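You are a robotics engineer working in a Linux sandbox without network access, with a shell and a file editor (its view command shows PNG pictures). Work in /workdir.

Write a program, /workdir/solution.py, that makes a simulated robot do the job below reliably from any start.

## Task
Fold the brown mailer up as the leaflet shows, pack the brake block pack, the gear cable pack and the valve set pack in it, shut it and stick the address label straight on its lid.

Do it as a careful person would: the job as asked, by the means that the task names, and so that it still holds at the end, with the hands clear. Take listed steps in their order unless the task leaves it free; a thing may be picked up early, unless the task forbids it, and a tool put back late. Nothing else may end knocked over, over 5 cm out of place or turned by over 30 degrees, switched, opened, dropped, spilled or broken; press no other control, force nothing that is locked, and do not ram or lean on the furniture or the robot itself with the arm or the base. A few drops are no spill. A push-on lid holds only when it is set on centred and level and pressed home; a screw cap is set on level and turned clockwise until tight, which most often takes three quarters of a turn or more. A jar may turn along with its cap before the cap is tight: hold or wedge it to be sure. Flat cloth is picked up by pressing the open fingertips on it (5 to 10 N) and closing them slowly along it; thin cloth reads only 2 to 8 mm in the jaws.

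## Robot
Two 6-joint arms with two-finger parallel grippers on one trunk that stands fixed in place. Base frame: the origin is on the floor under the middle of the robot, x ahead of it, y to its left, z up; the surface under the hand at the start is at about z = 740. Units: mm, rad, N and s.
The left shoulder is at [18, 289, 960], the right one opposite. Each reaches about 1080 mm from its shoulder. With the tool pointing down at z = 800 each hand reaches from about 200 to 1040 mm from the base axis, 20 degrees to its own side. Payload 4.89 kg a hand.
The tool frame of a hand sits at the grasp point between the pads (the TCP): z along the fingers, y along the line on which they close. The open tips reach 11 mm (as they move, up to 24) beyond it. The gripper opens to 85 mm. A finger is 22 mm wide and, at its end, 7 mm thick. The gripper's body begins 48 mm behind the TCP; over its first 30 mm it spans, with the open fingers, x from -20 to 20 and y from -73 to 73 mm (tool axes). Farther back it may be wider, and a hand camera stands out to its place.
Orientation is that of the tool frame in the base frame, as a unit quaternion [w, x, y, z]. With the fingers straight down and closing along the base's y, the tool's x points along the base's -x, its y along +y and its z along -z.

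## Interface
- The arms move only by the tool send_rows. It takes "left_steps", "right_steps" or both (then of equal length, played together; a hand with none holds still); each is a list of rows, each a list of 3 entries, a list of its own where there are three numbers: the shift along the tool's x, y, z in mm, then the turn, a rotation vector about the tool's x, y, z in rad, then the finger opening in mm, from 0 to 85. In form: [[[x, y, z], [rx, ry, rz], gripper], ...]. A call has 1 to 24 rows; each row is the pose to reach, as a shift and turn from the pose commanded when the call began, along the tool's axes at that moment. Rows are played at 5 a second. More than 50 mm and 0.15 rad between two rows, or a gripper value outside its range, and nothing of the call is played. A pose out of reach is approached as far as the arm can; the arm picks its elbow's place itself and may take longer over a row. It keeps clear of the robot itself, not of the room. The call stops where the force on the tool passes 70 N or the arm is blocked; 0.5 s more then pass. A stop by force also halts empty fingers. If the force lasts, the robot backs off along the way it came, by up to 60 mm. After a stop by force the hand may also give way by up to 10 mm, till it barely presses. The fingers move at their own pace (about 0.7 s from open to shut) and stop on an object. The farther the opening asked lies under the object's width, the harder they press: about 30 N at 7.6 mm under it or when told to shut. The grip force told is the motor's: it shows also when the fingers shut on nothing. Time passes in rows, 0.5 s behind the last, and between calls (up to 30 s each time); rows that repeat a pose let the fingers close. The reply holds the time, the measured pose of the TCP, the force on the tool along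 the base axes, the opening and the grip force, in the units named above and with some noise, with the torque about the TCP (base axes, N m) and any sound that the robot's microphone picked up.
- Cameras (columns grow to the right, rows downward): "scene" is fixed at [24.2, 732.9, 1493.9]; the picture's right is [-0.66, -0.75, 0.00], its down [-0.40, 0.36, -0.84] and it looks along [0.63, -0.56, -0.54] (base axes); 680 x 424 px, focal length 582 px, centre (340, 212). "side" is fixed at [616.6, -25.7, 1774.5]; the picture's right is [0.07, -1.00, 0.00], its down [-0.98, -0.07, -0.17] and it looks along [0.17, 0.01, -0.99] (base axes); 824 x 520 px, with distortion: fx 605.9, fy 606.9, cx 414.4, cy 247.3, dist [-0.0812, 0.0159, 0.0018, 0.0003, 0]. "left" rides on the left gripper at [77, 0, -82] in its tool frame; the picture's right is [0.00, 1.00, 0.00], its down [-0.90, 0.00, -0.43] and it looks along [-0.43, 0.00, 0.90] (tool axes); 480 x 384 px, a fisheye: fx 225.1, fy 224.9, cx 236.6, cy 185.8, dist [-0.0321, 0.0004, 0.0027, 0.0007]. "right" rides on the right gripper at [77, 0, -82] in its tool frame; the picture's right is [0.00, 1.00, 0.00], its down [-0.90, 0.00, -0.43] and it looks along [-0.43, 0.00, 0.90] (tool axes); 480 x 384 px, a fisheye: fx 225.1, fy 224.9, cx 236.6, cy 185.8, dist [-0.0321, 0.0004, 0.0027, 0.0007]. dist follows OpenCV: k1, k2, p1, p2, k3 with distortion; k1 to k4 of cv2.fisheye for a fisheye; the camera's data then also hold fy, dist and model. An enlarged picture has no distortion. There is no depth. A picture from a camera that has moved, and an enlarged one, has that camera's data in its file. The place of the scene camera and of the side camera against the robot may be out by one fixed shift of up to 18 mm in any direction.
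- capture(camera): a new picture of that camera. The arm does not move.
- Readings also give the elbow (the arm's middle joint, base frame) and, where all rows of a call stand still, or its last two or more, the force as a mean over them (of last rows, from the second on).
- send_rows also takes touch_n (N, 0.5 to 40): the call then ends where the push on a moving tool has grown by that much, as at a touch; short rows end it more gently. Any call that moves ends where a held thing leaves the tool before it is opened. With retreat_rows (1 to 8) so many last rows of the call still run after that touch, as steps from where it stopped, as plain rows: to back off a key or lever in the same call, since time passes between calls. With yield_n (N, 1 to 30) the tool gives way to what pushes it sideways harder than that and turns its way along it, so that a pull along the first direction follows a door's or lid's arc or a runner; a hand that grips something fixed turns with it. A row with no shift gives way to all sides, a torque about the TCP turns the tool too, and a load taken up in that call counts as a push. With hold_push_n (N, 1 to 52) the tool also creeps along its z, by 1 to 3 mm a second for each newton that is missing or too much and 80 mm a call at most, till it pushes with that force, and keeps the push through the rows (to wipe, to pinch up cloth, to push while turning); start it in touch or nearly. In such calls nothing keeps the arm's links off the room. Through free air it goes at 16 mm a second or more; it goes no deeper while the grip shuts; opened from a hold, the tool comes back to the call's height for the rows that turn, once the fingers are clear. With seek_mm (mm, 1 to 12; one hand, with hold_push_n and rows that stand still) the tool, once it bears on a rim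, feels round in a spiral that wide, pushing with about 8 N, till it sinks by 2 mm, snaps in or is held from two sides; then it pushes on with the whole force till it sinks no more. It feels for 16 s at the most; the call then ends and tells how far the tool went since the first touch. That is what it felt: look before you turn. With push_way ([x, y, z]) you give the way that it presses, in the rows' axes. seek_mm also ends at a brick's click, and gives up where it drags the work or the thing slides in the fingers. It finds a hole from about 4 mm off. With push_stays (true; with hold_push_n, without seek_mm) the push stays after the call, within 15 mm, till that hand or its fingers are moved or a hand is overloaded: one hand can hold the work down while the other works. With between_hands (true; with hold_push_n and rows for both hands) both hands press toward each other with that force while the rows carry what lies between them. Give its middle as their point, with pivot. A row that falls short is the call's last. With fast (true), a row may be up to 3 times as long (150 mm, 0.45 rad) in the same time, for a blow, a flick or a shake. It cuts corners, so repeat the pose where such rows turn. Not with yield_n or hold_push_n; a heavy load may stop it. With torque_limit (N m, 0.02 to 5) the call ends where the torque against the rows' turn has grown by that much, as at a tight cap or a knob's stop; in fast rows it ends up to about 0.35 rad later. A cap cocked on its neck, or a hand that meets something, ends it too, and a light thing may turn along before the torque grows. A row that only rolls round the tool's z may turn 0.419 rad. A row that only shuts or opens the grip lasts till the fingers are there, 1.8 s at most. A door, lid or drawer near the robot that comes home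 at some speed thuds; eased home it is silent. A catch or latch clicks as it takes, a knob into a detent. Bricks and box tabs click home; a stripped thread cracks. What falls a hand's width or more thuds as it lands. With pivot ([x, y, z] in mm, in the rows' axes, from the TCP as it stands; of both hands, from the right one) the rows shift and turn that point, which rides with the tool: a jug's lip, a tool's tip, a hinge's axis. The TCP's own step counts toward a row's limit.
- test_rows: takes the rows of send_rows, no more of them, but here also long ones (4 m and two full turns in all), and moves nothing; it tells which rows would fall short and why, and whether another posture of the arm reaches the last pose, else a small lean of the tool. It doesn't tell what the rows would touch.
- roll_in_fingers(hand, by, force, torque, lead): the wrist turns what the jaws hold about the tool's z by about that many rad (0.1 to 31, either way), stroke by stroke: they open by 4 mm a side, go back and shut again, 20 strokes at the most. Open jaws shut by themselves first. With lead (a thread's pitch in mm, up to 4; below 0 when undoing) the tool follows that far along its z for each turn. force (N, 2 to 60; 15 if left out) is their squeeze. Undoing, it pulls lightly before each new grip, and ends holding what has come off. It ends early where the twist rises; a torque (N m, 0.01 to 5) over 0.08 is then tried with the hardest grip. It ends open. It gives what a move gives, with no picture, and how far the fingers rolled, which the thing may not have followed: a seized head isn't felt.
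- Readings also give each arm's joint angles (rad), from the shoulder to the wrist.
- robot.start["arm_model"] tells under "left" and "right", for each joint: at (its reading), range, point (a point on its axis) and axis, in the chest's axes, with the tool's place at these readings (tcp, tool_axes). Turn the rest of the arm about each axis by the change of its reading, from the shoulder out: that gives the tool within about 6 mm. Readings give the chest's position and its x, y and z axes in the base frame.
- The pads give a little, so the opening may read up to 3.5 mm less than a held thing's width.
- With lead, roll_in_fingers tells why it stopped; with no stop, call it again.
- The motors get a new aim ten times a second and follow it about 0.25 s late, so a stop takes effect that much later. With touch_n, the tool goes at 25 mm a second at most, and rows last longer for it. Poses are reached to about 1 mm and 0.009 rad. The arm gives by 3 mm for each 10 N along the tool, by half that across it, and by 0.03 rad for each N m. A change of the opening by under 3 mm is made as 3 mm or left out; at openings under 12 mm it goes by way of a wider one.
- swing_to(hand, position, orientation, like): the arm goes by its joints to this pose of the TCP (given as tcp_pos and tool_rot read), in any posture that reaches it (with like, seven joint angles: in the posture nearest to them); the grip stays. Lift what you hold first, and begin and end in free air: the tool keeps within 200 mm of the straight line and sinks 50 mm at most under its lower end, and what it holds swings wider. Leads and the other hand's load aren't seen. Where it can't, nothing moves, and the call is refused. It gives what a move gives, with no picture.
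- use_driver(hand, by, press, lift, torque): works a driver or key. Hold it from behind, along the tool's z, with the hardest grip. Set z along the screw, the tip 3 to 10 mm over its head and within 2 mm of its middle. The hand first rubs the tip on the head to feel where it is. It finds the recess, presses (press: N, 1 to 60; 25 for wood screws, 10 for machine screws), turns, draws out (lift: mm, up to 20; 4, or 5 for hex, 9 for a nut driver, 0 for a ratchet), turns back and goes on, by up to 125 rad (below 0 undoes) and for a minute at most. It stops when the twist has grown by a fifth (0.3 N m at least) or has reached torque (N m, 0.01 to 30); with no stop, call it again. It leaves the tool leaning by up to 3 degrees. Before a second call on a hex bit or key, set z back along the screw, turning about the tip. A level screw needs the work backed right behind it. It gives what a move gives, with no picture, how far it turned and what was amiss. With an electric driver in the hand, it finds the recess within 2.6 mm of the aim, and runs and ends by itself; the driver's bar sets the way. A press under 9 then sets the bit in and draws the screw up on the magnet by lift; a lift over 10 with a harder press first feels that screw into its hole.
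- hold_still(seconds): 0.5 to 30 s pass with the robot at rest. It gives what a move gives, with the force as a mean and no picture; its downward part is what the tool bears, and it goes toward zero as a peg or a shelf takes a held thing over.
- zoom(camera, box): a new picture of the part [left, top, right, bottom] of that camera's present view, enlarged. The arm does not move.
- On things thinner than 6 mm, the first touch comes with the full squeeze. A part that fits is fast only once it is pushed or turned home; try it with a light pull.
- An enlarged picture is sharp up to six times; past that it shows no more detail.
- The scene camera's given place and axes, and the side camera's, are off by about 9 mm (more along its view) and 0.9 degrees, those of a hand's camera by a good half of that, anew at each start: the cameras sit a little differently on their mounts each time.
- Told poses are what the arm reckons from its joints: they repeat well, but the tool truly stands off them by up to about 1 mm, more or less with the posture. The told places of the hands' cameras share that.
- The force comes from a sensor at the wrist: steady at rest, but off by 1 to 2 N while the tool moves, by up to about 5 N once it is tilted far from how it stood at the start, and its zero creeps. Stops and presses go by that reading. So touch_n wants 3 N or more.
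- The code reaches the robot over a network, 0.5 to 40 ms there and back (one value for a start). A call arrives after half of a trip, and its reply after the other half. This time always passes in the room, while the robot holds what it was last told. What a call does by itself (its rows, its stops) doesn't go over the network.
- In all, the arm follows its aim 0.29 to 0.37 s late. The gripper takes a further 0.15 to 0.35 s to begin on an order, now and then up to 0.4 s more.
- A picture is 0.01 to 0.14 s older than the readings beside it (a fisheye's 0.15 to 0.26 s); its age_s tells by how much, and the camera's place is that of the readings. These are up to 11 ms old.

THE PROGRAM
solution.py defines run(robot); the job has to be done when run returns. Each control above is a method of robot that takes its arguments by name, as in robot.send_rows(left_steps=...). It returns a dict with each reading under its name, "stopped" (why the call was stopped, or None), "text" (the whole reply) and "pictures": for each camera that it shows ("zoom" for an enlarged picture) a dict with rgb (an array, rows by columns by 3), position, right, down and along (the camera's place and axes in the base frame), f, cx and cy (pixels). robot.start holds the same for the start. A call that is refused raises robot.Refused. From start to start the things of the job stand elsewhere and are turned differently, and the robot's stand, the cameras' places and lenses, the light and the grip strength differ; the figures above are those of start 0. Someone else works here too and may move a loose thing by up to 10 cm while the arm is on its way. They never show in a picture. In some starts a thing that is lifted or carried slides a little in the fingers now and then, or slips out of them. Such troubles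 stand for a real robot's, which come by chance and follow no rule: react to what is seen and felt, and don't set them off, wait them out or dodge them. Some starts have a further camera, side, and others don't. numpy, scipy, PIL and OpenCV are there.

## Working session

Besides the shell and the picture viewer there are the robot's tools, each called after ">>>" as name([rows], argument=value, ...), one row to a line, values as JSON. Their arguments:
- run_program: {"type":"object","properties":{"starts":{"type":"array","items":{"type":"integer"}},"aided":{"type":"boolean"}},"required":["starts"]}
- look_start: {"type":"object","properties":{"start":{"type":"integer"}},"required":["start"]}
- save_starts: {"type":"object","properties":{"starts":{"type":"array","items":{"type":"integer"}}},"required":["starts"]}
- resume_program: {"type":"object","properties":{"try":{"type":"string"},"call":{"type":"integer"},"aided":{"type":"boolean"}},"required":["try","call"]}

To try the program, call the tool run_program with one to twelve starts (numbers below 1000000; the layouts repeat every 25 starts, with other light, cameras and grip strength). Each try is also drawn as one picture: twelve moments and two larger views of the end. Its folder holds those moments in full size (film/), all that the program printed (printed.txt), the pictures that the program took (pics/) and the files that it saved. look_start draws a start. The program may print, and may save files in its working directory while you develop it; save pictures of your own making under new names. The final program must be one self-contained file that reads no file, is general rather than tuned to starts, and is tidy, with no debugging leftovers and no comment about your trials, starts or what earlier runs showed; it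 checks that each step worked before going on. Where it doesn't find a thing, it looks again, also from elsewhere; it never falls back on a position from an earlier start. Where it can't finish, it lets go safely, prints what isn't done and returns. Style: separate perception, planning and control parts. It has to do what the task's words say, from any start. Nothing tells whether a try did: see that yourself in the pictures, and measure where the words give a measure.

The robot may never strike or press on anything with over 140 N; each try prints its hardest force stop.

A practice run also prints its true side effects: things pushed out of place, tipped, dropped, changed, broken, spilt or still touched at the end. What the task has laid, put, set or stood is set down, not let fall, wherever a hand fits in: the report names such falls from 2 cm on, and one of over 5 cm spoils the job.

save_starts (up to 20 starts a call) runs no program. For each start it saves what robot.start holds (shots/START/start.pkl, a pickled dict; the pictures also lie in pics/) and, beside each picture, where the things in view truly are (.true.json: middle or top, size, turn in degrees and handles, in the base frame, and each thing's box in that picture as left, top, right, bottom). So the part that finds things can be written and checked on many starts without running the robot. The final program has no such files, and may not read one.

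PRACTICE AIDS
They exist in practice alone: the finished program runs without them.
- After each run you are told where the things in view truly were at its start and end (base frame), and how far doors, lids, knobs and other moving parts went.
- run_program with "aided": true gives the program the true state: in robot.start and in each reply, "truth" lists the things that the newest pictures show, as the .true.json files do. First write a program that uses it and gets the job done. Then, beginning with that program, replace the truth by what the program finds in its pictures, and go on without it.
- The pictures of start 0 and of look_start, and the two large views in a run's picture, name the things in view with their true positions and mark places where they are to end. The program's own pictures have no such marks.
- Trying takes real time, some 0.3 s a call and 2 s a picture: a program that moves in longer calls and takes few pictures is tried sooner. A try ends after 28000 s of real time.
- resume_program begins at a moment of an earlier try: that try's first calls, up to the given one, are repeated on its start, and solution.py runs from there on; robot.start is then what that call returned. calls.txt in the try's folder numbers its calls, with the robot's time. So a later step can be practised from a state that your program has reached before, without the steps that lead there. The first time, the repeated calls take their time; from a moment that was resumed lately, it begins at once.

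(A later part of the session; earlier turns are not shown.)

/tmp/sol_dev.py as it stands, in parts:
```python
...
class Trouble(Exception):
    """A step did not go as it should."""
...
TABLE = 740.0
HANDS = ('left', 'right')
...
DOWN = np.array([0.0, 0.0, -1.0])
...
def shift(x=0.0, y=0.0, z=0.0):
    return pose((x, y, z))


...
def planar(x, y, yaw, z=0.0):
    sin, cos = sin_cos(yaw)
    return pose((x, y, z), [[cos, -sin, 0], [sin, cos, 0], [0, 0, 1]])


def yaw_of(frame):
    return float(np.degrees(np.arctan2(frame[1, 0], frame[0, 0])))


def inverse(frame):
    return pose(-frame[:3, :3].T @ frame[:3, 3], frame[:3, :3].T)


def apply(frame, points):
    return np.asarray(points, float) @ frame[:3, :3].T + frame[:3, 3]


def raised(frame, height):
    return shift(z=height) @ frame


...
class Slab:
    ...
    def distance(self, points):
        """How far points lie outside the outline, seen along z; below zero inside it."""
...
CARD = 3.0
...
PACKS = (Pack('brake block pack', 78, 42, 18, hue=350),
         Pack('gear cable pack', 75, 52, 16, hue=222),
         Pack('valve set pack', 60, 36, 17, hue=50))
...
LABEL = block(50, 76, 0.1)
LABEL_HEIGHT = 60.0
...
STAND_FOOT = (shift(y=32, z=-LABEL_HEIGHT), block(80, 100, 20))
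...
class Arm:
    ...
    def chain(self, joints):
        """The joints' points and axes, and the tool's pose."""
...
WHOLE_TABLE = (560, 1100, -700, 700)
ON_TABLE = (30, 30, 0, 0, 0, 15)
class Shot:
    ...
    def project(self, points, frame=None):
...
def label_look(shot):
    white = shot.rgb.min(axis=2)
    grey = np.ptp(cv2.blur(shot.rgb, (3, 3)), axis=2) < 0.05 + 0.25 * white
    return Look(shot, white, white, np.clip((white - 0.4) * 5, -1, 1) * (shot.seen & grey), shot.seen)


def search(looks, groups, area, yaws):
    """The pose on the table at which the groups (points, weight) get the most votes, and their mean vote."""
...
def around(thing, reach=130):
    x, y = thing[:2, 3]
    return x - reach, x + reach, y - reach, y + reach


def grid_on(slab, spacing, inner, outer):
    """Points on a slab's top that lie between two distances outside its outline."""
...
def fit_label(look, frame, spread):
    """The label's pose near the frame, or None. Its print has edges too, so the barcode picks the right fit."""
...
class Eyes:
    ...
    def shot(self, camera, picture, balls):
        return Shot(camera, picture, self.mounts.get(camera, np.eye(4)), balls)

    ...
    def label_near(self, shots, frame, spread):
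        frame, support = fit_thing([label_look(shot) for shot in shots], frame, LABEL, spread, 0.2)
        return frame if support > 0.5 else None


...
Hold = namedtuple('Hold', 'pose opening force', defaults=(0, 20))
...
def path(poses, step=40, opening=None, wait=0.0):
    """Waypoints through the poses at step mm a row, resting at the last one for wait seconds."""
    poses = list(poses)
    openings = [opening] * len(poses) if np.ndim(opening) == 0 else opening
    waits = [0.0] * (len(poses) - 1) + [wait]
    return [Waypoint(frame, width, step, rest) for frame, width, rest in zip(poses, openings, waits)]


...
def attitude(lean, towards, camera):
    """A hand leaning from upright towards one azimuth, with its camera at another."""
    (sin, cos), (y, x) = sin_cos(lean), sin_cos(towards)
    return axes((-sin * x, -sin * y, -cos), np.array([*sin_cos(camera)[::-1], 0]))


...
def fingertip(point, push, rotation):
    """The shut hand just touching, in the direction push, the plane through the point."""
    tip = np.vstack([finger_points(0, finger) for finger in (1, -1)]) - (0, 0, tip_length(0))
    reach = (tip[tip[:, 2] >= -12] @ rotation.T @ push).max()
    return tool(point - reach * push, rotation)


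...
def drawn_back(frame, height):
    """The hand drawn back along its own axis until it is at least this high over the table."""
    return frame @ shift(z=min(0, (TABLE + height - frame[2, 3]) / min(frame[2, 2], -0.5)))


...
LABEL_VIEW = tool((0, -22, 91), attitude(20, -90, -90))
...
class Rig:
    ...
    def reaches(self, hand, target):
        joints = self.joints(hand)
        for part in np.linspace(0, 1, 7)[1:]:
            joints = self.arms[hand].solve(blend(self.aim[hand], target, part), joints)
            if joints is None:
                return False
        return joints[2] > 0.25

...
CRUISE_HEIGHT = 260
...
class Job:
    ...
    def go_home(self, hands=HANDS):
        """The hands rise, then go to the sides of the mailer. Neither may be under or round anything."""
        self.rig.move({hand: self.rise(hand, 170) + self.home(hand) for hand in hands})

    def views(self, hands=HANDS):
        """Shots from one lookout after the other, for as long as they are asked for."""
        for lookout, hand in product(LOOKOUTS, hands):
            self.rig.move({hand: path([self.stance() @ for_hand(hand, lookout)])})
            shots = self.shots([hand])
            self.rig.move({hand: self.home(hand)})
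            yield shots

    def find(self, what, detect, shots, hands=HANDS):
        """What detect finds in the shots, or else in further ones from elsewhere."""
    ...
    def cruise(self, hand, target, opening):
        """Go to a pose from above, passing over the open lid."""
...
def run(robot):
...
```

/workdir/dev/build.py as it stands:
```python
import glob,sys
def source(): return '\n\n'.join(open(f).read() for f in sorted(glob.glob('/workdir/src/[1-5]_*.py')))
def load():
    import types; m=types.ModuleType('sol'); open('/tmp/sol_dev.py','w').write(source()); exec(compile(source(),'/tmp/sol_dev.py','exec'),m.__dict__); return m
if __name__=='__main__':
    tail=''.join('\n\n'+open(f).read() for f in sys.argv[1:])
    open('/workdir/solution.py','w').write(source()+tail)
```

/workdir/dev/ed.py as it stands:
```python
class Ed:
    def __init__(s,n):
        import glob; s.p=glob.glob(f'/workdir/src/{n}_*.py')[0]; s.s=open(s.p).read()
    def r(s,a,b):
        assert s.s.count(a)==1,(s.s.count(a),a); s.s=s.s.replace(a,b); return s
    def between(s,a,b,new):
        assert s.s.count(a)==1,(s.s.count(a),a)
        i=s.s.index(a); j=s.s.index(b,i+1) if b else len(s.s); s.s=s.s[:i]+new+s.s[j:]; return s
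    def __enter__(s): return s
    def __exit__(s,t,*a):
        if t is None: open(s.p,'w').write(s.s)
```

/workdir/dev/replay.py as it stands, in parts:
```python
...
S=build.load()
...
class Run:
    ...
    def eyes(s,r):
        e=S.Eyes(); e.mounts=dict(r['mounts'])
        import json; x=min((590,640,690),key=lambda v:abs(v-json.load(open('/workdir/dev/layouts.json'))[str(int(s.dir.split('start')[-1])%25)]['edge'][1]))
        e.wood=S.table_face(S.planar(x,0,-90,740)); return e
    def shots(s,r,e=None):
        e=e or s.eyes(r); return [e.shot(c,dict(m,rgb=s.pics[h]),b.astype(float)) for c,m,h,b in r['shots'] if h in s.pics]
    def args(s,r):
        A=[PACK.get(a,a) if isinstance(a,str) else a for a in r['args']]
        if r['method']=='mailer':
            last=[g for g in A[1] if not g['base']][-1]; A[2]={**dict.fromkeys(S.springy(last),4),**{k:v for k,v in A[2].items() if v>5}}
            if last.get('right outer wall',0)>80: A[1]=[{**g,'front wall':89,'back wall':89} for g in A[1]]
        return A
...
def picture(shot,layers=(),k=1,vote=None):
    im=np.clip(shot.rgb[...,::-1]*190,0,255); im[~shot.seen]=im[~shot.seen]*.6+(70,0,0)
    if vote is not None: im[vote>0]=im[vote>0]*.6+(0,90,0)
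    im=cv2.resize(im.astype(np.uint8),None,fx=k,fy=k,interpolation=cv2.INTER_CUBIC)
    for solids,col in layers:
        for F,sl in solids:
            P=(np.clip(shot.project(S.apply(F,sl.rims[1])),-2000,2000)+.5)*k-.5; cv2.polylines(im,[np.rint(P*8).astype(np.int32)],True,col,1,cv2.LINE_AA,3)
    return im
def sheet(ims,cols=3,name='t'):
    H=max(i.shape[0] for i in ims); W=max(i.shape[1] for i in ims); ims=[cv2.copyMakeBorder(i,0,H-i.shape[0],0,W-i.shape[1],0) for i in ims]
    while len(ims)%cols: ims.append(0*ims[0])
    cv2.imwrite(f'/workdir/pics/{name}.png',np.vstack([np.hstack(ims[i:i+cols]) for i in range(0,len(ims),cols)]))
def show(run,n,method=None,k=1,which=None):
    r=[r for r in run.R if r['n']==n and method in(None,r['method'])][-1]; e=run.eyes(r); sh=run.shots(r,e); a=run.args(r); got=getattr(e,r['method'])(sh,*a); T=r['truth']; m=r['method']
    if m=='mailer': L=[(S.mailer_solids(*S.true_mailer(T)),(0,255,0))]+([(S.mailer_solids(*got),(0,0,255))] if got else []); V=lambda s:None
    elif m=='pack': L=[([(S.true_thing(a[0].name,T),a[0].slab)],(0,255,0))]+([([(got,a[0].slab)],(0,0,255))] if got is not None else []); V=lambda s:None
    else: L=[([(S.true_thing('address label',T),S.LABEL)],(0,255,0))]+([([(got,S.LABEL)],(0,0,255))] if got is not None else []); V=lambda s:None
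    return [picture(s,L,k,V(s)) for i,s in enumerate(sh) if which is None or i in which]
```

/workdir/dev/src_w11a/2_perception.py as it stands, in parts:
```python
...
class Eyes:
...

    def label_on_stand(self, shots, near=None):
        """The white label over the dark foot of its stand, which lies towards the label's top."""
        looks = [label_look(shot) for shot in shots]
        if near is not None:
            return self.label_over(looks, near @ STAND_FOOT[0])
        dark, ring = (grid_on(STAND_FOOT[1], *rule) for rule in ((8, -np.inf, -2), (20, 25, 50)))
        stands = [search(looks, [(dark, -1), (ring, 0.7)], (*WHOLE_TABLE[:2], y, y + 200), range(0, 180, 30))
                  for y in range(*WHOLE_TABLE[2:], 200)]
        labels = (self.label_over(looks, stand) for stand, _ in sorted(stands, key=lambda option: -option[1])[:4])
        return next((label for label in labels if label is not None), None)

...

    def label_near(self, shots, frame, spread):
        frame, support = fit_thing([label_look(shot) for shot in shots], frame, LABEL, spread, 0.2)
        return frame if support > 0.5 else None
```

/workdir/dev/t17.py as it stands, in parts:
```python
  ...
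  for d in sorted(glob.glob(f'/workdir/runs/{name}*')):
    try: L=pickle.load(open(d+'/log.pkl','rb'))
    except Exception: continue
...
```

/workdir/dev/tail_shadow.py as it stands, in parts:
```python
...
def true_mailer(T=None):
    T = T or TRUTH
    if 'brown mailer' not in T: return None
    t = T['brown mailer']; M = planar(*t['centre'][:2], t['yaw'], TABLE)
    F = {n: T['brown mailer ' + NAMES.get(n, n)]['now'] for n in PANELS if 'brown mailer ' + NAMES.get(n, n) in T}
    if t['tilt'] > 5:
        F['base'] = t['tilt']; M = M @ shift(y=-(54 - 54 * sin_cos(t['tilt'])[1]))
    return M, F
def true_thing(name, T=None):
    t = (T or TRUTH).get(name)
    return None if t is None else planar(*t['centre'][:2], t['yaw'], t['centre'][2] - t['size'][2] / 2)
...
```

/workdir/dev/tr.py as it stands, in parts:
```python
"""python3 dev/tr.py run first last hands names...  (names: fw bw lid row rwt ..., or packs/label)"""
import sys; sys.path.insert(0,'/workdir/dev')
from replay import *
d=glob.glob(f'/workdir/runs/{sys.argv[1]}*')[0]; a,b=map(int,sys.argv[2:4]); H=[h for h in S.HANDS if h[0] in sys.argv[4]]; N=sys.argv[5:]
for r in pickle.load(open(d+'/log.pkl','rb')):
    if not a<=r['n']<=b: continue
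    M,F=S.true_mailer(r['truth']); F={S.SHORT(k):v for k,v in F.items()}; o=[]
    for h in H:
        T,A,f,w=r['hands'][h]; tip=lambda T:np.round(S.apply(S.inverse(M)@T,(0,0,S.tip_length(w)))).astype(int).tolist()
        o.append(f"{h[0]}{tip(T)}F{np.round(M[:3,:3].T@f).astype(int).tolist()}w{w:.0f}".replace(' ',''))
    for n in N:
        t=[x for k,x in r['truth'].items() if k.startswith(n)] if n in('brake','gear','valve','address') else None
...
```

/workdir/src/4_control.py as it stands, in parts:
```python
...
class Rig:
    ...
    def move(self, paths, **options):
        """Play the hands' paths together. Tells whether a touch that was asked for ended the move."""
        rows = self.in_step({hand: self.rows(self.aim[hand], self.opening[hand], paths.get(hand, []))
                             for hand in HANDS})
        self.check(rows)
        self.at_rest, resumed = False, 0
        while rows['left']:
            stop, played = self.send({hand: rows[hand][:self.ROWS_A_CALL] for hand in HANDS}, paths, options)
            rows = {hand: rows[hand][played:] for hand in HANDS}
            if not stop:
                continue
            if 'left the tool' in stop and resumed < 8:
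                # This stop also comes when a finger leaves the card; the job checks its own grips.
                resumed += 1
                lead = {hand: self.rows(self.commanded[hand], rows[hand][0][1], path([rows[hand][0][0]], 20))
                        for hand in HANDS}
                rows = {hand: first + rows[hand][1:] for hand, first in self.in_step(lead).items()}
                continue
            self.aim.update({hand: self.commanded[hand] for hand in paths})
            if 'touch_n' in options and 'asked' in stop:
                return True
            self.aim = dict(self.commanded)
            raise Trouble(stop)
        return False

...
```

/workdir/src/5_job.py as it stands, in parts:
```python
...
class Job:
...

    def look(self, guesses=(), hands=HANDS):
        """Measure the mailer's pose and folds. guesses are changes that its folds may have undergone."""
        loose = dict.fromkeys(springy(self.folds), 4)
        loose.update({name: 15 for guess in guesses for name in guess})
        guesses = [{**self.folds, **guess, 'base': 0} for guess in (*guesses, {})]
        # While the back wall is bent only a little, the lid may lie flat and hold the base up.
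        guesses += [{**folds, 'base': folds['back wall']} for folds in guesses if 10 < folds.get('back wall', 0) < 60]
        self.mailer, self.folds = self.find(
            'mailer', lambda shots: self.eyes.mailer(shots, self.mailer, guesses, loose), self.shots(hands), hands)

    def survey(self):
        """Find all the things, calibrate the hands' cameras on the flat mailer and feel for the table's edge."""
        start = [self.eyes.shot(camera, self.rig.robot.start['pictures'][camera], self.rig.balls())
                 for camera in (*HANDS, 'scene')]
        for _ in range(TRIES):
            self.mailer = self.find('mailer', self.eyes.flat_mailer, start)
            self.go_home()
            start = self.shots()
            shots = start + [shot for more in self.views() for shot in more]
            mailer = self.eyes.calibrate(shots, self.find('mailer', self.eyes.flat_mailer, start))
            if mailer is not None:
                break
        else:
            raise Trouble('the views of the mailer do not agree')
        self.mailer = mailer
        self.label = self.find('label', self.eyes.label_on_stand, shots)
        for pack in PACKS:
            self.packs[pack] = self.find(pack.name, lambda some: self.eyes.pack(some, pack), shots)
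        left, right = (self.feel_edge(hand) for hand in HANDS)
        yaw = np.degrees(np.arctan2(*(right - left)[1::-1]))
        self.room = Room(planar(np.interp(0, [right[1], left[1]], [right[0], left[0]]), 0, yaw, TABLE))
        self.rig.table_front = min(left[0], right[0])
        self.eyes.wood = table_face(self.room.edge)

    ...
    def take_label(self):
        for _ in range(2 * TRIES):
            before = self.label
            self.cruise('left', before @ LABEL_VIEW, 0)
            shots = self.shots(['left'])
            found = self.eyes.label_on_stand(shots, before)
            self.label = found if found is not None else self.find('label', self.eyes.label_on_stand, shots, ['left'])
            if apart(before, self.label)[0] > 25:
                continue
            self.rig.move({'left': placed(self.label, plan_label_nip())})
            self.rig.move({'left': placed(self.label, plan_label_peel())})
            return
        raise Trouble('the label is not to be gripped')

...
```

View /workdir/pics/t.png

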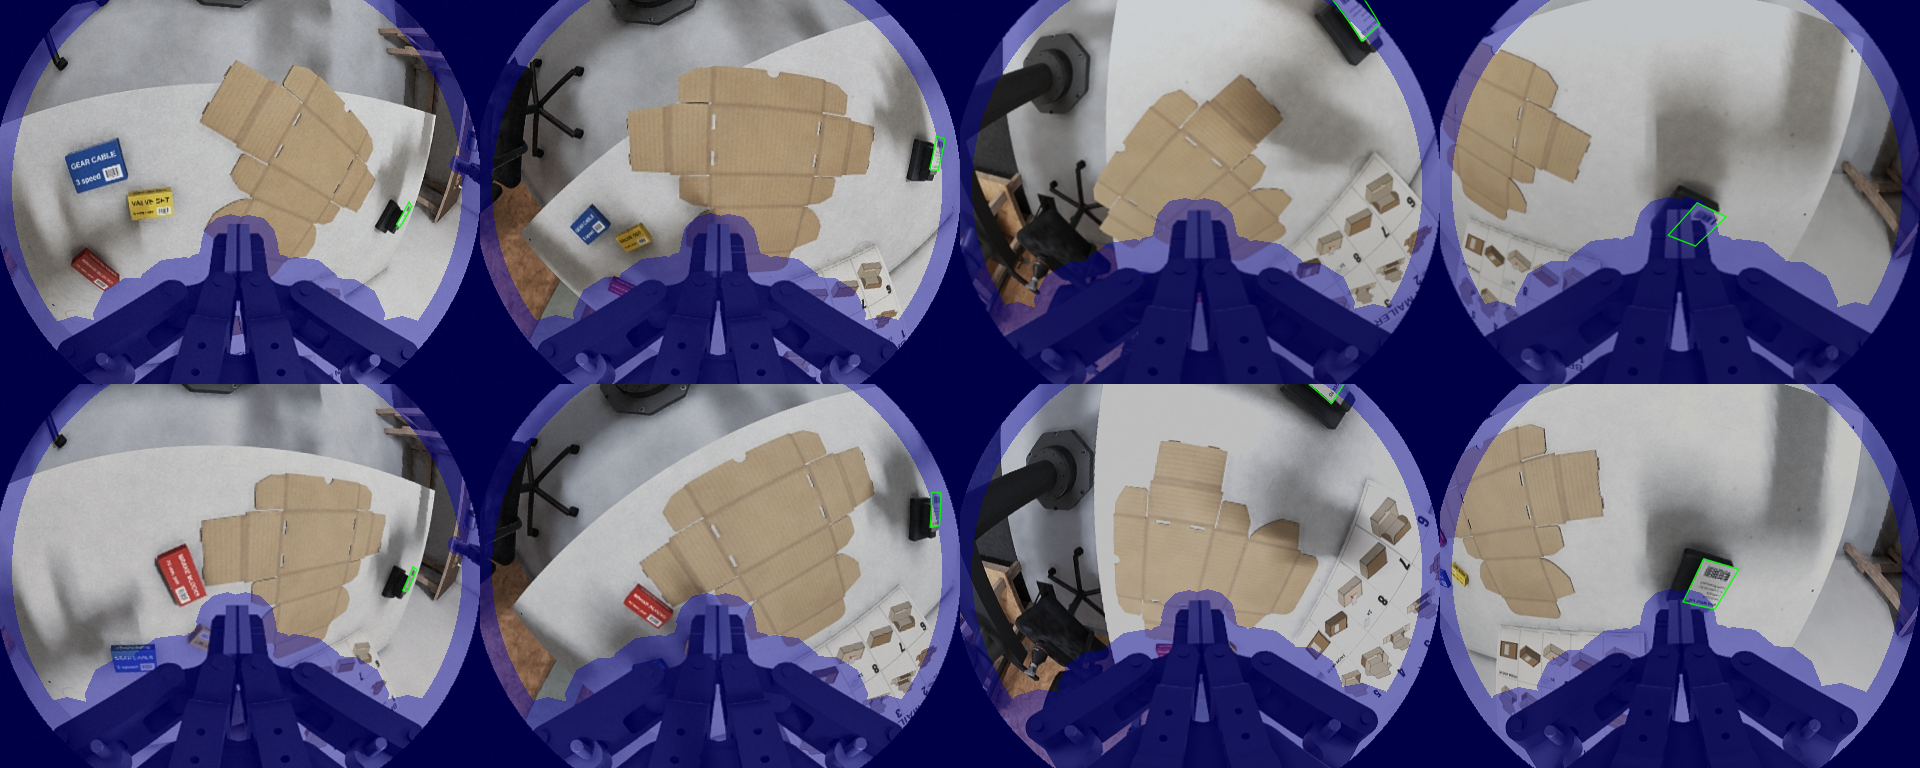

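```bash
cd /workdir; export OMP_NUM_THREADS=1; python3 - <<'E'
import sys; sys.path.insert(0,'dev')
from replay import *
import json
print([ (k,np.round(v['label']).tolist()) for k,v in json.load(open('dev/layouts.json')).items()][:25] if 'label' in json.load(open('dev/layouts.json'))['0'] else json.load(open('dev/layouts.json'))['0'])
for d in sorted(glob.glob('runs/08[0-6]_*')):
    try: run=Run(d.split('/')[-1])
    except Exception: continue
    R=[r for r in run.R if r['method']=='label_on_stand' and len(r['shots'])>4]
    if not R: continue
    r=R[0]; sh=run.shots(r)
    if not sh: continue
    looks=[S.label_look(s) for s in sh]; T=S.true_thing('address label',r['truth'])@S.STAND_FOOT[0]
    dark, ring = (S.grid_on(S.STAND_FOOT[1], *rule) for rule in ((8, -np.inf, -2), (20, 25, 50)))
    st=[S.search(looks, [(dark, -1), (ring, 0.7)], (560,1100, y, y + 200), range(0, 180, 30)) for y in range(-100,700,200)]
    st.sort(key=lambda o:-o[1])
    print(d[5:],' '.join(f'{np.linalg.norm((a-T)[:2,3]):.0f}:{s:.2f}' for a,s in st))
E
```

```text
{'edge': [580, 589], 'cams': ['scene', 'right', 'left', 'side'], 'brown mailer': [746.0, -34.0, 741.0, -92.0], 'brake block pack': [907.0, -231.0, 749.0, -174.0], 'gear cable pack': [697.0, -347.0, 748.0, 96.0], 'valve set pack': [807.0, -354.0, 748.0, -116.0], 'address label': [879.0, 333.0, 800.0, -57.0]}
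081_start12 8:0.61 337:0.48 48:0.33 370:0.28
081_start5 4:0.55 334:0.52 28:0.37 368:0.25
081_start9 3:0.60 361:0.56 28:0.36 265:0.24
082_start25 14:0.72 387:0.42 56:0.31 376:0.26
082_start28 7:0.51 410:0.46 24:0.44 222:0.06
082_start31 10:0.63 515:0.50 17:0.44 248:0.27
082_start33 12:0.78 300:0.49 464:0.25 268:0.21
082_start35 9:0.59 536:0.39 220:0.20 458:0.04
082_start36 432:0.50 5:0.48 286:0.27 50:0.15
084_start52 9:0.69 367:0.53 19:0.49 326:0.22
084_start54 17:0.61 407:0.52 383:0.25 367:0.24
084_start63 10:0.64 292:0.08 290:0.00 328:-0.03
084_start64 4:0.76 490:0.50 480:0.33 287:0.24
084_start65 7:0.56 12:0.56 327:0.48 415:0.26
084_start67 4:0.55 383:0.55 35:0.39 439:0.22
086_start66 13:0.76 409:0.51 52:0.39 349:0.34
086_start68 8:0.92 10:0.89 443:0.52 395:0.21
086_start69 4:0.60 492:0.49 33:0.39 358:0.25
086_start70 3:0.47 397:0.19 521:0.04 269:-0.01
086_start71 12:0.70 321:0.41 50:0.40 400:0.32
086_start72 6:0.53 419:0.52 316:0.27 425:0.20
086_start73 2:0.51 461:0.49 335:0.26 65:0.03
086_start74 12:0.66 475:0.53 353:0.26 442:0.20
```

```bash
cd /workdir; python3 - <<'E'
import sys; sys.path.insert(0,'dev')
from ed import Ed
with Ed(2) as e:
    e.between('    def label_on_stand(self','    def label_near(','''    def stands(self, shots):
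        """Dark patches on the left hand's side that may be the foot of the label's stand, the likeliest first."""
        looks = [label_look(shot) for shot in shots]
        dark, ring = (grid_on(STAND_FOOT[1], *rule) for rule in ((8, -np.inf, -2), (20, 25, 50)))
        patches = [search(looks, [(dark, -1), (ring, 0.7)], (*WHOLE_TABLE[:2], y, y + 200), range(0, 180, 30))
                   for y in range(-100, WHOLE_TABLE[3], 200)]
        return [patch for patch, score in sorted(patches, key=lambda option: -option[1]) if score > 0.3]

    def label_on_stand(self, shots, stand):
        """The white label over the dark foot of its stand, which lies towards the label's top."""
        look, (place, foot), lift = label_look(*shots), STAND_FOOT, (0, 0, LABEL_HEIGHT)
        dark, ring = (apply(place, grid_on(foot, *rule)) + lift for rule in ((8, -np.inf, -2), (20, 25, 50)))
        white = grid_on(LABEL, 8, -np.inf, -2) + lift

        def turned(yaw):
            camera = apply(inverse(planar(*stand[:2, 3], yaw, TABLE) @ shift(y=-place[1, 3])), look.shot.frame[:3, 3])
            through = dark + (camera - dark) * (LABEL_HEIGHT - dark[:, 2:]) / (camera[2] - dark[:, 2:])
            groups = [(white, 1), (dark[LABEL.distance(through) > 2], -1), (ring, 0.5)]
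            return search([look], groups, around(stand, 70), [yaw])

        frame, score = max(map(turned, range(0, 360, 6)), key=lambda option: option[1])
        return fit_label(look, raised(frame, LABEL_HEIGHT), ON_TABLE) if score > 0.55 else None

''')
with Ed(5) as e:
    e.r("""        self.label = self.find('label', self.eyes.label_on_stand, shots)
        for pack in PACKS:
            self.packs[pack] = self.find(pack.name, lambda some: self.eyes.pack(some, pack), shots)
""","""        for pack in PACKS:
            self.packs[pack] = self.find(pack.name, lambda some: self.eyes.pack(some, pack), shots)
        self.label = self.find_label(shots)
        self.go_home(['left'])
""")
    e.r("""    def look(self, guesses=(), hands=HANDS):""","""    def find_label(self, shots):
        \"\"\"Look from close by at whatever may be the label's stand, in the shots or else in further ones.\"\"\"
        for more in chain([shots], self.views(['left'])):
            for stand in self.eyes.stands(more):
                view = planar(stand[0, 3] - 32, stand[1, 3], -90, TABLE + LABEL_HEIGHT + 15) @ LABEL_VIEW
                if self.rig.reaches('left', drawn_back(view, CRUISE_HEIGHT)) and self.rig.reaches('left', view):
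                    self.cruise('left', view, 0)
                    label = self.eyes.label_on_stand(self.shots(['left']), stand)
                    if label is not None:
                        return label
            self.go_home(['left'])
        raise Trouble('the label is not to be seen')

    def look(self, guesses=(), hands=HANDS):""")
    e.r("""            found = self.eyes.label_on_stand(shots, before)
            self.label = found if found is not None else self.find('label', self.eyes.label_on_stand, shots, ['left'])
""","""            found = self.eyes.label_on_stand(shots, before @ STAND_FOOT[0])
            self.label = found if found is not None else self.find_label(shots)
""")
E
python3 dev/tr.py 084_start63 88 101 rl fw bw lid rfe lfe; python3 dev/tr.py 086_start73 86 97 rl fw bw lid rfe lfe;  python3 dev/tr.py 086_start74 96 112 rl fw bw lid rfe lfe
```

```text
90 150 hold/fold_front_wa l[-14,26,80]F[1,-2,0]w0 r[234,-39,190]F[0,-1,1]w0 fw=1 bw=27 lid=0 rfe=0 lfe=0 [625, 60, -89] 
91 154 feel/hold l[-14,27,10]F[2,-1,0]w0 r[234,-38,190]F[0,-1,1]w0 fw=1 bw=26 lid=0 rfe=0 lfe=0 [624, 60, -89] stopped in row 10 (left hand):
92 155 bear_down/hold l[-14,27,9]F[3,-6,16]w0 r[234,-39,190]F[0,-1,1]w0 fw=1 bw=26 lid=0 rfe=0 lfe=0 [624, 60, -89] 
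93 156 bear_down/hold l[-14,27,9]F[3,-7,19]w0 r[234,-39,190]F[0,-1,1]w0 fw=1 bw=26 lid=0 rfe=0 lfe=0 [624, 60, -89] 
96 162 fold_front_wall l[-14,27,10]F[3,-3,22]w0 r[35,-109,15]F[2,-4,-2]w0 fw=25 bw=26 lid=0 rfe=0 lfe=0 [625, 60, -89] 
97 168 fold_front_wall l[-14,21,10]F[0,-3,3]w0 r[35,-27,36]F[0,0,4]w0 fw=136 bw=26 lid=-0 rfe=-5 lfe=-5 [632, 60, -87] stopped in row 24 (left hand):
98 170 back_off/fold_fron l[-57,-5,62]F[1,-2,-1]w0 r[30,-81,102]F[0,0,0]w0 fw=70 bw=25 lid=-0 rfe=-1 lfe=-1 [664, 64, -82] 
99 174 go_home/back_off l[-240,-43,189]F[1,-1,-1]w0 r[225,-107,189]F[-1,0,1]w0 fw=70 bw=25 lid=-0 rfe=-1 lfe=-1 [665, 64, -82] 
86 150 hold/fold_front_wa l[-15,25,80]F[2,2,1]w0 r[236,-31,190]F[0,0,0]w0 fw=1 bw=27 lid=0 rfe=0 lfe=0 [626, -43, -91] 
87 154 feel/hold l[-15,26,10]F[1,1,3]w0 r[236,-30,190]F[0,0,0]w0 fw=1 bw=26 lid=0 rfe=0 lfe=0 [625, -43, -91] stopped in row 10 (left hand):
88 155 bear_down/hold l[-16,26,9]F[0,-4,21]w0 r[236,-31,191]F[0,0,0]w0 fw=1 bw=26 lid=0 rfe=0 lfe=0 [625, -43, -91] 
89 156 bear_down/hold l[-16,26,9]F[0,-5,26]w0 r[236,-31,191]F[0,0,0]w0 fw=1 bw=26 lid=0 rfe=0 lfe=0 [625, -43, -91] 
92 163 fold_front_wall l[-16,26,9]F[0,-3,26]w0 r[38,-107,15]F[4,-2,-4]w0 fw=29 bw=26 lid=0 rfe=0 lfe=0 [626, -43, -91] 
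93 169 fold_front_wall l[-15,22,10]F[0,1,5]w0 r[36,-24,38]F[1,-1,3]w0 fw=138 bw=26 lid=0 rfe=-8 lfe=-8 [631, -43, -89] stopped in row 24 (left hand):
94 170 back_off/fold_fron l[-58,-4,62]F[1,1,0]w0 r[29,-81,103]F[1,0,0]w0 fw=70 bw=25 lid=0 rfe=-1 lfe=-1 [665, -39, -82] 
95 174 go_home/back_off l[-240,-44,190]F[1,1,1]w0 r[225,-108,189]F[0,0,0]w0 fw=70 bw=25 lid=0 rfe=-1 lfe=-1 [666, -39, -82] 
96 177 go_home/drag l[-262,36,189]F[0,1,-2]w0 r[184,-108,190]F[-2,0,0]w0 fw=0 bw=-0 lid=0 rfe=-0 lfe=0 [691, 27, -72] 
100 180 drag/seat l[-180,29,34]F[-1,1,0]w0 r[121,1,34]F[0,0,0]w0 fw=0 bw=-0 lid=0 rfe=-0 lfe=0 [691, 27, -72] 
101 182 drag/seat l[-180,29,6]F[0,0,0]w0 r[121,0,7]F[0,1,0]w0 fw=0 bw=-0 lid=0 rfe=-0 lfe=0 [691, 27, -72] 
102 187 drag/seat l[-189,46,19]F[0,0,-1]w0 r[106,-19,19]F[0,0,-1]w0 fw=0 bw=-0 lid=0 rfe=0 lfe=0 [674, 55, -88] 
103 189 go_home/drag l[-241,-28,190]F[0,1,-2]w0 r[229,-44,190]F[-2,-1,0]w0 fw=0 bw=-0 lid=0 rfe=0 lfe=0 [674, 55, -88] 
107 194 hold/fold_front_wa l[11,87,76]F[0,0,0]w0 r[229,-44,190]F[-2,0,0]w0 fw=0 bw=0 lid=0 rfe=0 lfe=0 [674, 55, -88] 
108 198 feel/hold l[10,88,7]F[-1,0,0]w0 r[229,-44,190]F[-2,0,0]w0 fw=0 bw=0 lid=0 rfe=0 lfe=0 [674, 55, -88] stopped in row 10 (left hand):
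109 199 bear_down/hold l[10,88,6]F[-2,-4,14]w0 r[229,-44,190]F[-2,0,0]w0 fw=0 bw=0 lid=0 rfe=0 lfe=0 [674, 55, -88] 
110 200 bear_down/hold l[10,88,6]F[-2,-5,17]w0 r[229,-44,190]F[-2,0,0]w0 fw=0 bw=0 lid=0 rfe=0 lfe=0 [674, 55, -88] 
111 201 bear_down/hold l[11,88,6]F[-2,-5,19]w0 r[229,-44,190]F[-2,0,0]w0 fw=0 bw=-0 lid=0 rfe=0 lfe=0 [674, 55, -88] 
```

```bash
cd /workdir; python3 - <<'E'
import pickle,glob,sys
sys.path.insert(0,'dev')
from replay import *
for d in sorted(glob.glob('runs/08[0-6]_*')):
    try: L=pickle.load(open(d+'/log.pkl','rb'))
    except Exception: continue
    s=d[5:]
    rs=[r for r in L if r['tag']=='fold_front_wall']
    for r in rs:
        M,F=S.true_mailer(r['truth'])
        if F['front wall']>100:
            T,A,f,w=r['hands']['left']; fr=r['hands']['right'][2]
            s+=f" | {r['n']} fw{F['front wall']:.0f} y{S.apply(S.inverse(M)@T,(0,0,24))[1]:.0f} L{np.round(M[:3,:3].T@f).astype(int).tolist()} R{np.round(M[:3,:3].T@fr).astype(int).tolist()} w{w:.1f}".replace(', ',',')
        if r['stop'] and 'left the' not in r['stop']: s+=' STOP '+r['stop']
    print(s)
E
sed -n 95,100p runs/084_start63/calls.txt | cut -c1-300
```

```text
081_start12 | 148 fw143 y25 L[1,1,17] R[4,-8,7] w0.0 | 149 fw160 y24 L[-1,2,17] R[3,-2,11] w0.0
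081_start5 | 120 fw143 y24 L[-1,2,18] R[0,-9,8] w0.0 | 121 fw160 y24 L[-1,3,17] R[0,-6,12] w0.0
081_start9 | 121 fw143 y26 L[0,2,22] R[0,-7,7] w0.0 | 122 fw160 y26 L[0,2,22] R[-1,-5,11] w0.0
082_start25 | 85 fw143 y24 L[0,1,19] R[0,-9,7] w0.0 | 86 fw160 y24 L[0,2,19] R[1,-7,12] w0.0
082_start28 | 85 fw143 y26 L[3,0,16] R[0,-8,7] w0.0 | 86 fw160 y25 L[2,2,16] R[0,-5,12] w0.0
082_start31 | 70 fw143 y25 L[1,5,16] R[0,-6,9] w0.0 | 71 fw160 y25 L[1,5,16] R[-3,-5,11] w0.0
082_start33 | 77 fw144 y26 L[1,3,16] R[1,-10,7] w0.0 | 78 fw160 y25 L[1,5,16] R[0,-7,12] w0.0
082_start35 | 78 fw143 y26 L[0,4,16] R[0,-10,7] w0.0 | 79 fw161 y27 L[0,4,16] R[1,-7,13] w0.0
082_start36
084_start52 | 91 fw144 y27 L[3,4,19] R[1,-10,8] w0.0 | 92 fw161 y27 L[3,6,18] R[2,-9,14] w0.0
084_start54 | 129 fw143 y25 L[-1,1,16] R[2,-6,9] w0.0 | 130 fw160 y26 L[-1,1,15] R[0,-5,10] w0.0
084_start63 | 97 fw136 y21 L[0,-3,3] R[0,0,4] w0.0 STOP stopped in row 24 (left hand): the force on the tool passed its limit at 70 N (the readings are from after the stop); the commanded pose is now the measured one | 123 fw143 y23 L[0,-2,16] R[0,-5,11] w0.0 | 124 fw160 y22 L[0,-2,16] R[1,-4,12] w0.0 | 125 fw140 y22 L[0,-2,16] R[0,0,1] w0.0
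084_start64 | 71 fw144 y26 L[-1,0,20] R[2,-9,8] w0.0 | 72 fw160 y26 L[0,2,19] R[1,-7,12] w0.0
084_start65 | 103 fw143 y24 L[0,2,16] R[1,-6,9] w0.0 | 104 fw160 y25 L[0,2,16] R[-1,-7,12] w0.0
084_start67 | 84 fw143 y26 L[2,6,18] R[0,-9,7] w0.0 | 85 fw160 y26 L[1,6,18] R[1,-6,11] w0.0
086_start66 | 99 fw144 y27 L[2,-2,26] R[2,-10,8] w0.0 | 100 fw160 y26 L[2,1,25] R[2,-7,11] w0.0
086_start68
086_start69 | 78 fw144 y27 L[-1,0,22] R[0,-9,9] w0.0 | 79 fw160 y27 L[-1,2,21] R[0,-6,12] w0.0
086_start70 | 130 fw143 y24 L[-1,-1,24] R[1,-9,6] w0.0 | 131 fw161 y24 L[-1,1,23] R[0,-9,12] w0.0
086_start71 | 114 fw143 y24 L[-4,0,23] R[0,-8,8] w0.0 | 115 fw160 y24 L[-4,0,23] R[0,-6,11] w0.0
086_start72 | 91 fw143 y24 L[4,0,25] R[1,-9,8] w0.0 | 92 fw160 y24 L[3,0,26] R[0,-6,12] w0.0
086_start73 | 93 fw138 y22 L[0,1,5] R[1,-1,3] w0.0 STOP stopped in row 24 (left hand): the force on the tool passed its limit at 70 N (the readings are from after the stop); the commanded pose is now the measured one | 120 fw144 y25 L[0,-1,25] R[3,-8,8] w0.0 | 121 fw161 y25 L[1,1,24] R[2,-7,13] w0.0
086_start74 | 127 fw143 y26 L[-1,1,18] R[0,-8,6] w0.0 | 128 fw160 y26 L[-1,1,18] R[-1,-5,10] w0.0
95 156.7 s capture
96 162.4 s send_rows
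97 168.0 s send_rows
98 169.7 s send_rows
99 173.6 s send_rows
100 174.6 s hold_still
```

```bash
cd /workdir; export OMP_NUM_THREADS=1; python3 - <<'E'
import sys; sys.path.insert(0,'dev')
from ed import Ed
with Ed(3) as e:
    e.r("FLAT_HOLD = Hold(fingertip((-15, 25, CARD), DOWN, attitude(40, 180, 180)), force=25)","FLAT_HOLD = Hold(fingertip((-15, 24, CARD), DOWN, attitude(40, 165, 180)), force=23)")
from replay import *
ims=[]
for name,n in (('086_start72',282),('082_start31',261)):
    run=Run(name)
    for r in run.R:
        if r['method']=='pack' and n-2<=r['n']<=n+8: print(name,r['n'],r['args'][0],len(r['args']))
    ims+=show(run,n,'pack',2)
sheet(ims,2)
E
```

```text
086_start72 282 valve set pack 3
086_start72 288 valve set pack 1
082_start31 261 valve set pack 3
082_start31 267 valve set pack 1
```

View /workdir/pics/t.png

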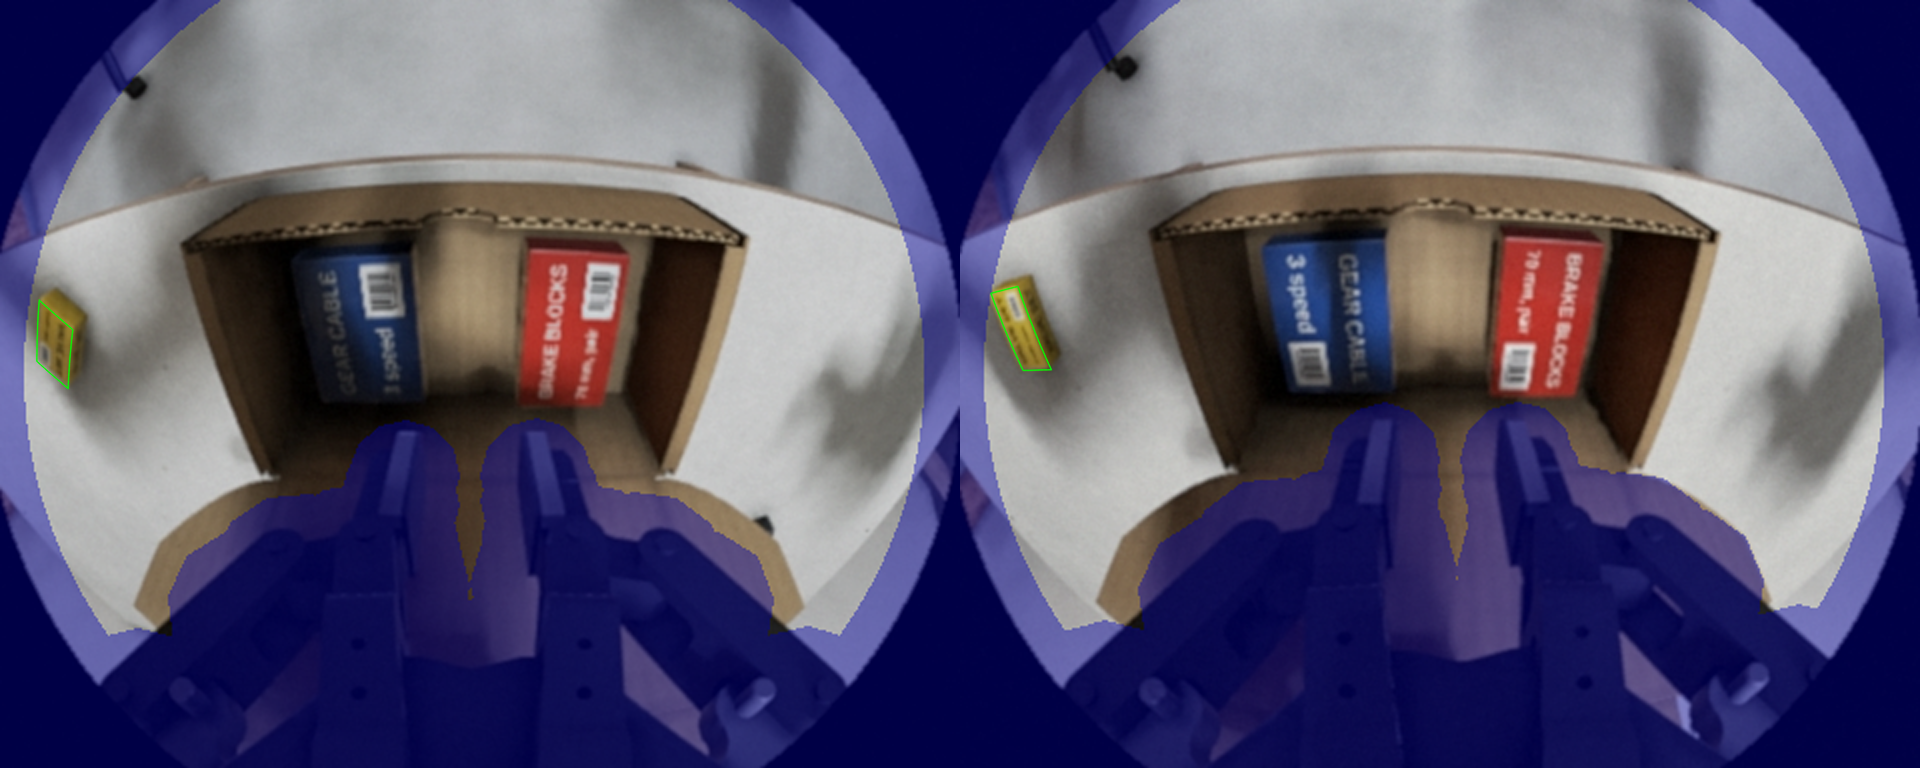

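```bash
cd /workdir; export OMP_NUM_THREADS=1; python3 dev/tr.py 086_start72 274 283 r valve; python3 dev/tr.py 082_start31 254 261 r valve;  python3 - <<'E'
import pickle,glob,sys
sys.path.insert(0,'dev')
from replay import *
for d in sorted(glob.glob('runs/08[0-6]_*')):
    try: L=pickle.load(open(d+'/log.pkl','rb'))
    except Exception: continue
    s=d[5:]; ref=None
    for r in L:
        T,A,f,w=r['hands']['right']
        P=[p for p in S.PACKS if abs(w-p.width+1)<2.5]
        if not P or not any(k in r['tag'] for k in('put_in','pick')): ref=None; continue
        t=r['truth'][P[0].name]; loc=S.apply(S.inverse(T),t['centre'])
        if np.linalg.norm(loc)>45: continue
        if ref is None: ref=loc; s+=f' | {P[0].name[:2]}'
        elif np.abs(loc-ref).max()>2.2: s+=f" {r['n']}:{np.round(loc-ref).astype(int).tolist()}t{t['tilt']:.0f}".replace(', ',',')
    print(s)
E
```

```text
276 631 pick/put_in r[396,50,34]F[0,0,2]w54 val=[397,50,8]y49t0 [654, -10, -90] 
277 632 feel/pick r[396,50,9]F[0,0,1]w54 val=[397,50,8]y49t0 [654, -10, -90] 
278 635 grip/pick r[396,50,7]F[0,0,1]w36 val=[396,50,9]y48t0 [654, -10, -90] 
279 637 put_in/pack_all r[223,1,37]F[0,0,1]w27 val=[273,5,8]y49t0 [654, -10, -90] stopped in row 10 (right hand)
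280 640 put_in/pack_all r[-3,7,93]F[0,0,1]w28 val=[273,5,8]y49t0 [654, -10, -90] 
283 644 go_home/pack_all r[237,-34,190]F[-1,1,0]w0 val=[273,5,8]y49t0 [654, -10, -90] 
255 590 pick/put_in r[301,11,36]F[-2,0,0]w54 val=[300,11,8]y-89t0 [654, 42, -90] 
256 592 feel/pick r[301,11,11]F[-1,1,0]w54 val=[300,11,8]y-89t0 [654, 42, -90] 
257 594 grip/pick r[301,12,8]F[-1,1,0]w36 val=[301,11,9]y-89t0 [654, 42, -90] 
258 596 put_in/pack_all r[176,1,44]F[-1,0,0]w28 val=[263,2,8]y-89t0 [654, 42, -90] stopped in row 8 (right hand):
259 598 put_in/pack_all r[-4,6,94]F[0,0,0]w28 val=[263,2,8]y-89t0 [654, 42, -90] 
081_start12 | br | ge | va
081_start5 | br | ge | va
081_start9 | br | ge | va
082_start25 | br | ge | va
082_start28 | br | ge | va
082_start31 | br | ge | va | va
082_start33 | br | ge | va
082_start35 | br | ge | va
082_start36
084_start52 | br | ge 264:[1,1,6]t12 267:[2,1,6]t12 268:[1,0,6]t12 | va 280:[1,0,5]t2 283:[1,0,4]t2 284:[1,0,4]t2
084_start54 | br | ge | va
084_start63 | br | ge | va
084_start64 | br | ge | va 260:[1,0,5]t1 261:[1,0,5]t1 264:[1,-1,5]t1 265:[2,-1,5]t1
084_start65 | br | ge | va
084_start67 | br | ge | va
086_start66 | br | ge | va
086_start68
086_start69 | br | ge | va
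086_start70 | br | ge | va
086_start71 | br | ge | va
086_start72 | br | ge | va | va
086_start73 | br | ge 284:[0,0,4]t12 287:[0,0,4]t12 288:[0,0,3]t12 | va
086_start74 | br | ge 300:[2,1,5]t12 303:[1,0,5]t12 304:[1,1,4]t12 | va
```

```bash
cd /workdir; export OMP_NUM_THREADS=1; cat > dev/t18.py <<'E'
"""jumps of things that no hand was near"""
import pickle,glob,sys
sys.path.insert(0,'/workdir/dev')
from replay import *
for pat in sys.argv[1:]:
  for d in sorted(glob.glob(f'/workdir/runs/{pat}*')):
    try: L=pickle.load(open(d+'/log.pkl','rb'))
    except Exception: continue
    s=''
    for a,b in zip(L,L[1:]):
        for n in [p.name for p in S.PACKS]+['address label','brown mailer']:
            if n not in a['truth'] or n not in b['truth']: continue
            p,q=(np.array(x['truth'][n]['centre']) for x in (a,b))
            tag=b['tag']
            if np.linalg.norm((p-q)[:2])<14: continue
            if n=='brown mailer' and any(k in tag for k in('drag','slide')): continue
            if n.endswith('pack') and (any(k in tag for k in('put_in','shove','slide')) or np.linalg.norm(q-b['truth']['brown mailer']['centre'])<90): continue
            if n=='address label' and 'label' in tag and q[2]!=800: continue
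            s+=f" | {b['n']} {tag} {n[:6]} {(q-p).astype(int).tolist()}"
    if s: print(d.split('/')[-1],s)
E
python3 dev/t18.py 06 07 08
```

```text
081_start12  | 109 drag/seat gear c [-17, -23, 0] | 135 fold_front_wall brown  [20, 0, 20] | 136 fold_front_wall brown  [-20, 0, -21]
081_start5  | 107 fold_front_wall brown  [20, 0, 20] | 108 fold_front_wall brown  [-20, -1, -21]
081_start9  | 67 drag/bring_to_edge valve  [-19, -19, 0] | 108 fold_front_wall brown  [20, 0, 20] | 109 fold_front_wall brown  [-21, 0, -21]
082_start25  | 65 fold_front_wall brown  [20, 0, 21] | 66 fold_front_wall brown  [-20, 0, -22]
082_start28  | 72 fold_front_wall brown  [20, 0, 20] | 73 fold_front_wall brown  [-20, 0, -21]
082_start31  | 58 fold_front_wall brown  [20, 0, 20] | 59 fold_front_wall brown  [-21, 0, -21]
082_start33  | 65 fold_front_wall brown  [20, 0, 20] | 66 fold_front_wall brown  [-21, 0, -21]
082_start35  | 65 fold_front_wall brown  [20, 0, 20] | 66 fold_front_wall brown  [-20, -1, -21]
084_start52  | 78 fold_front_wall brown  [20, -1, 21] | 79 fold_front_wall brown  [-20, 1, -22]
084_start54  | 82 drag/seat gear c [1, -16, 0] | 116 fold_front_wall brown  [20, 0, 20] | 117 fold_front_wall brown  [-20, 0, -21]
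084_start63  | 84 fold_front_wall brown  [20, 0, 20] | 85 fold_front_wall brown  [-20, 0, -21] | 98 back_off/fold_front_wall brown  [37, 5, 23]
084_start64  | 58 fold_front_wall brown  [20, -1, 20] | 59 fold_front_wall brown  [-20, 1, -21]
084_start65  | 90 fold_front_wall brown  [20, 0, 21] | 91 fold_front_wall brown  [-21, -1, -22]
084_start67  | 72 fold_front_wall brown  [20, -1, 20] | 73 fold_front_wall brown  [-20, 1, -21]
086_start66  | 86 fold_front_wall brown  [20, 0, 21] | 87 fold_front_wall brown  [-20, 0, -22]
086_start69  | 65 fold_front_wall brown  [20, -1, 21] | 66 fold_front_wall brown  [-21, 1, -22]
086_start70  | 110 fold_front_wall brown  [20, 0, 20] | 111 fold_front_wall brown  [-21, 0, -22]
086_start71  | 101 fold_front_wall brown  [20, 0, 21] | 102 fold_front_wall brown  [-21, 0, -22]
086_start72  | 71 fold_front_wall brown  [20, 0, 20] | 72 fold_front_wall brown  [-20, 0, -21]
086_start73  | 80 fold_front_wall brown  [21, -1, 21] | 81 fold_front_wall brown  [-21, 1, -22] | 94 back_off/fold_front_wall brown  [39, 5, 23]
086_start74  | 95 drag/seat valve  [-3, -16, 0] | 115 fold_front_wall brown  [20, 0, 20] | 116 fold_front_wall brown  [-21, -1, -21]
```

```bash
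cd /workdir; export OMP_NUM_THREADS=1; cat > dev/t18.py <<'E'
"""jumps of things that no hand was near"""
import pickle,glob,sys,json
sys.path.insert(0,'/workdir/dev')
from replay import *
LAY=json.load(open('/workdir/dev/layouts.json'))
for pat in sys.argv[1:]:
  for d in sorted(glob.glob(f'/workdir/runs/{pat}*')):
    try: L=pickle.load(open(d+'/log.pkl','rb'))
    except Exception: continue
    s=''; lay=LAY[str(int(d.split('start')[-1])%25)]
    N=[p.name for p in S.PACKS]+['address label','brown mailer']
    if L[0]['n']<5: L=[dict(L[0],truth={n:dict(centre=lay[n][:3]) for n in N if n in lay})]+L
    for a,b in zip(L,L[1:]):
        for n in N:
            if n not in a['truth'] or n not in b['truth']: continue
            p,q=(np.array(x['truth'][n]['centre']) for x in (a,b))
            tag=b['tag']
            if np.linalg.norm((p-q)[:2])<14: continue
            if n=='brown mailer' and (any(k in tag for k in('drag','slide')) or abs(p-q)[2]>10): continue
            if n.endswith('pack') and (tag.startswith('put_in') or tag.startswith('shove') or np.linalg.norm(q-b['truth']['brown mailer']['centre'])<90): continue
            if n=='address label' and 'label' in tag and q[2]!=800: continue
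            s+=f" | {b['n']} {tag} {n[:6]} {(q-p).astype(int).tolist()}"
    if s: print(d.split('/')[-1],s)
E
python3 dev/t18.py 06 07 08
```

```text
081_start12  | 109 drag/seat gear c [-17, -23, 0]
081_start9  | 67 drag/bring_to_edge valve  [-19, -19, 0]
082_start33  | 220 pick/put_in brake  [-35, -70, 0]
084_start54  | 82 drag/seat gear c [1, -16, 0]
086_start74  | 95 drag/seat valve  [-3, -16, 0]
```

```bash
cd /workdir; export OMP_NUM_THREADS=1; python3 - <<'E'
import sys; sys.path.insert(0,'dev')
from replay import *
ims=[]
for name in ('086_start69','086_start71','086_start72','086_start73','084_start52','084_start64'):
    run=Run(name); L=pickle.load(open(run.dir+'/log.pkl','rb'))
    k=[i for i,r in enumerate(run.R) if r['method']=='label_on_stand'][-1]; r=run.R[k+1]
    sh=run.shots(r)[0]; M,F=S.true_mailer(r['truth']); l=[x for x in L if x['n']<=r['n']][-1]; T=l['hands']['left'][0]
    t=r['truth']['address label']; print(name,r['n'],r['method'],np.round(S.apply(S.inverse(M),t['centre'])),np.round(S.apply(S.inverse(T),t['centre']),1),t['tilt'],t['yaw']-S.yaw_of(M), np.round(S.apply(S.inverse(M),T[:3,3])))
    im=picture(sh,[],3); c=((sh.project(np.array(t['centre']))+.5)*3).astype(int); ims.append(im[max(0,c[1]-200):c[1]+200,max(0,c[0]-300):c[0]+300])
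sheet(ims,3)
E
```

```text
086_start69 340 mailer [ 20.   6. 129.] [-1.  -3.3 51.9] 31 0.0 [ 19. -39. 155.]
086_start71 391 mailer [ 19.   4. 130.] [-1.4 -1.8 51.9] 32 -1.0 [ 17. -42. 155.]
086_start72 372 mailer [ 17.   5. 130.] [ 0.5 -1.9 52.1] 31 -2.0 [ 17. -41. 155.]
086_start73 376 mailer [ 18.   6. 129.] [ 0.4 -2.7 53.4] 31 0.0 [ 18. -41. 155.]
084_start52 356 mailer [ 18.   6. 129.] [ 1.3 -3.  52.3] 32 1.0 [ 20. -40. 155.]
084_start64 337 mailer [ 19.   4. 130.] [ 0.8 -2.2 50.3] 32 0.0 [ 19. -40. 155.]
```

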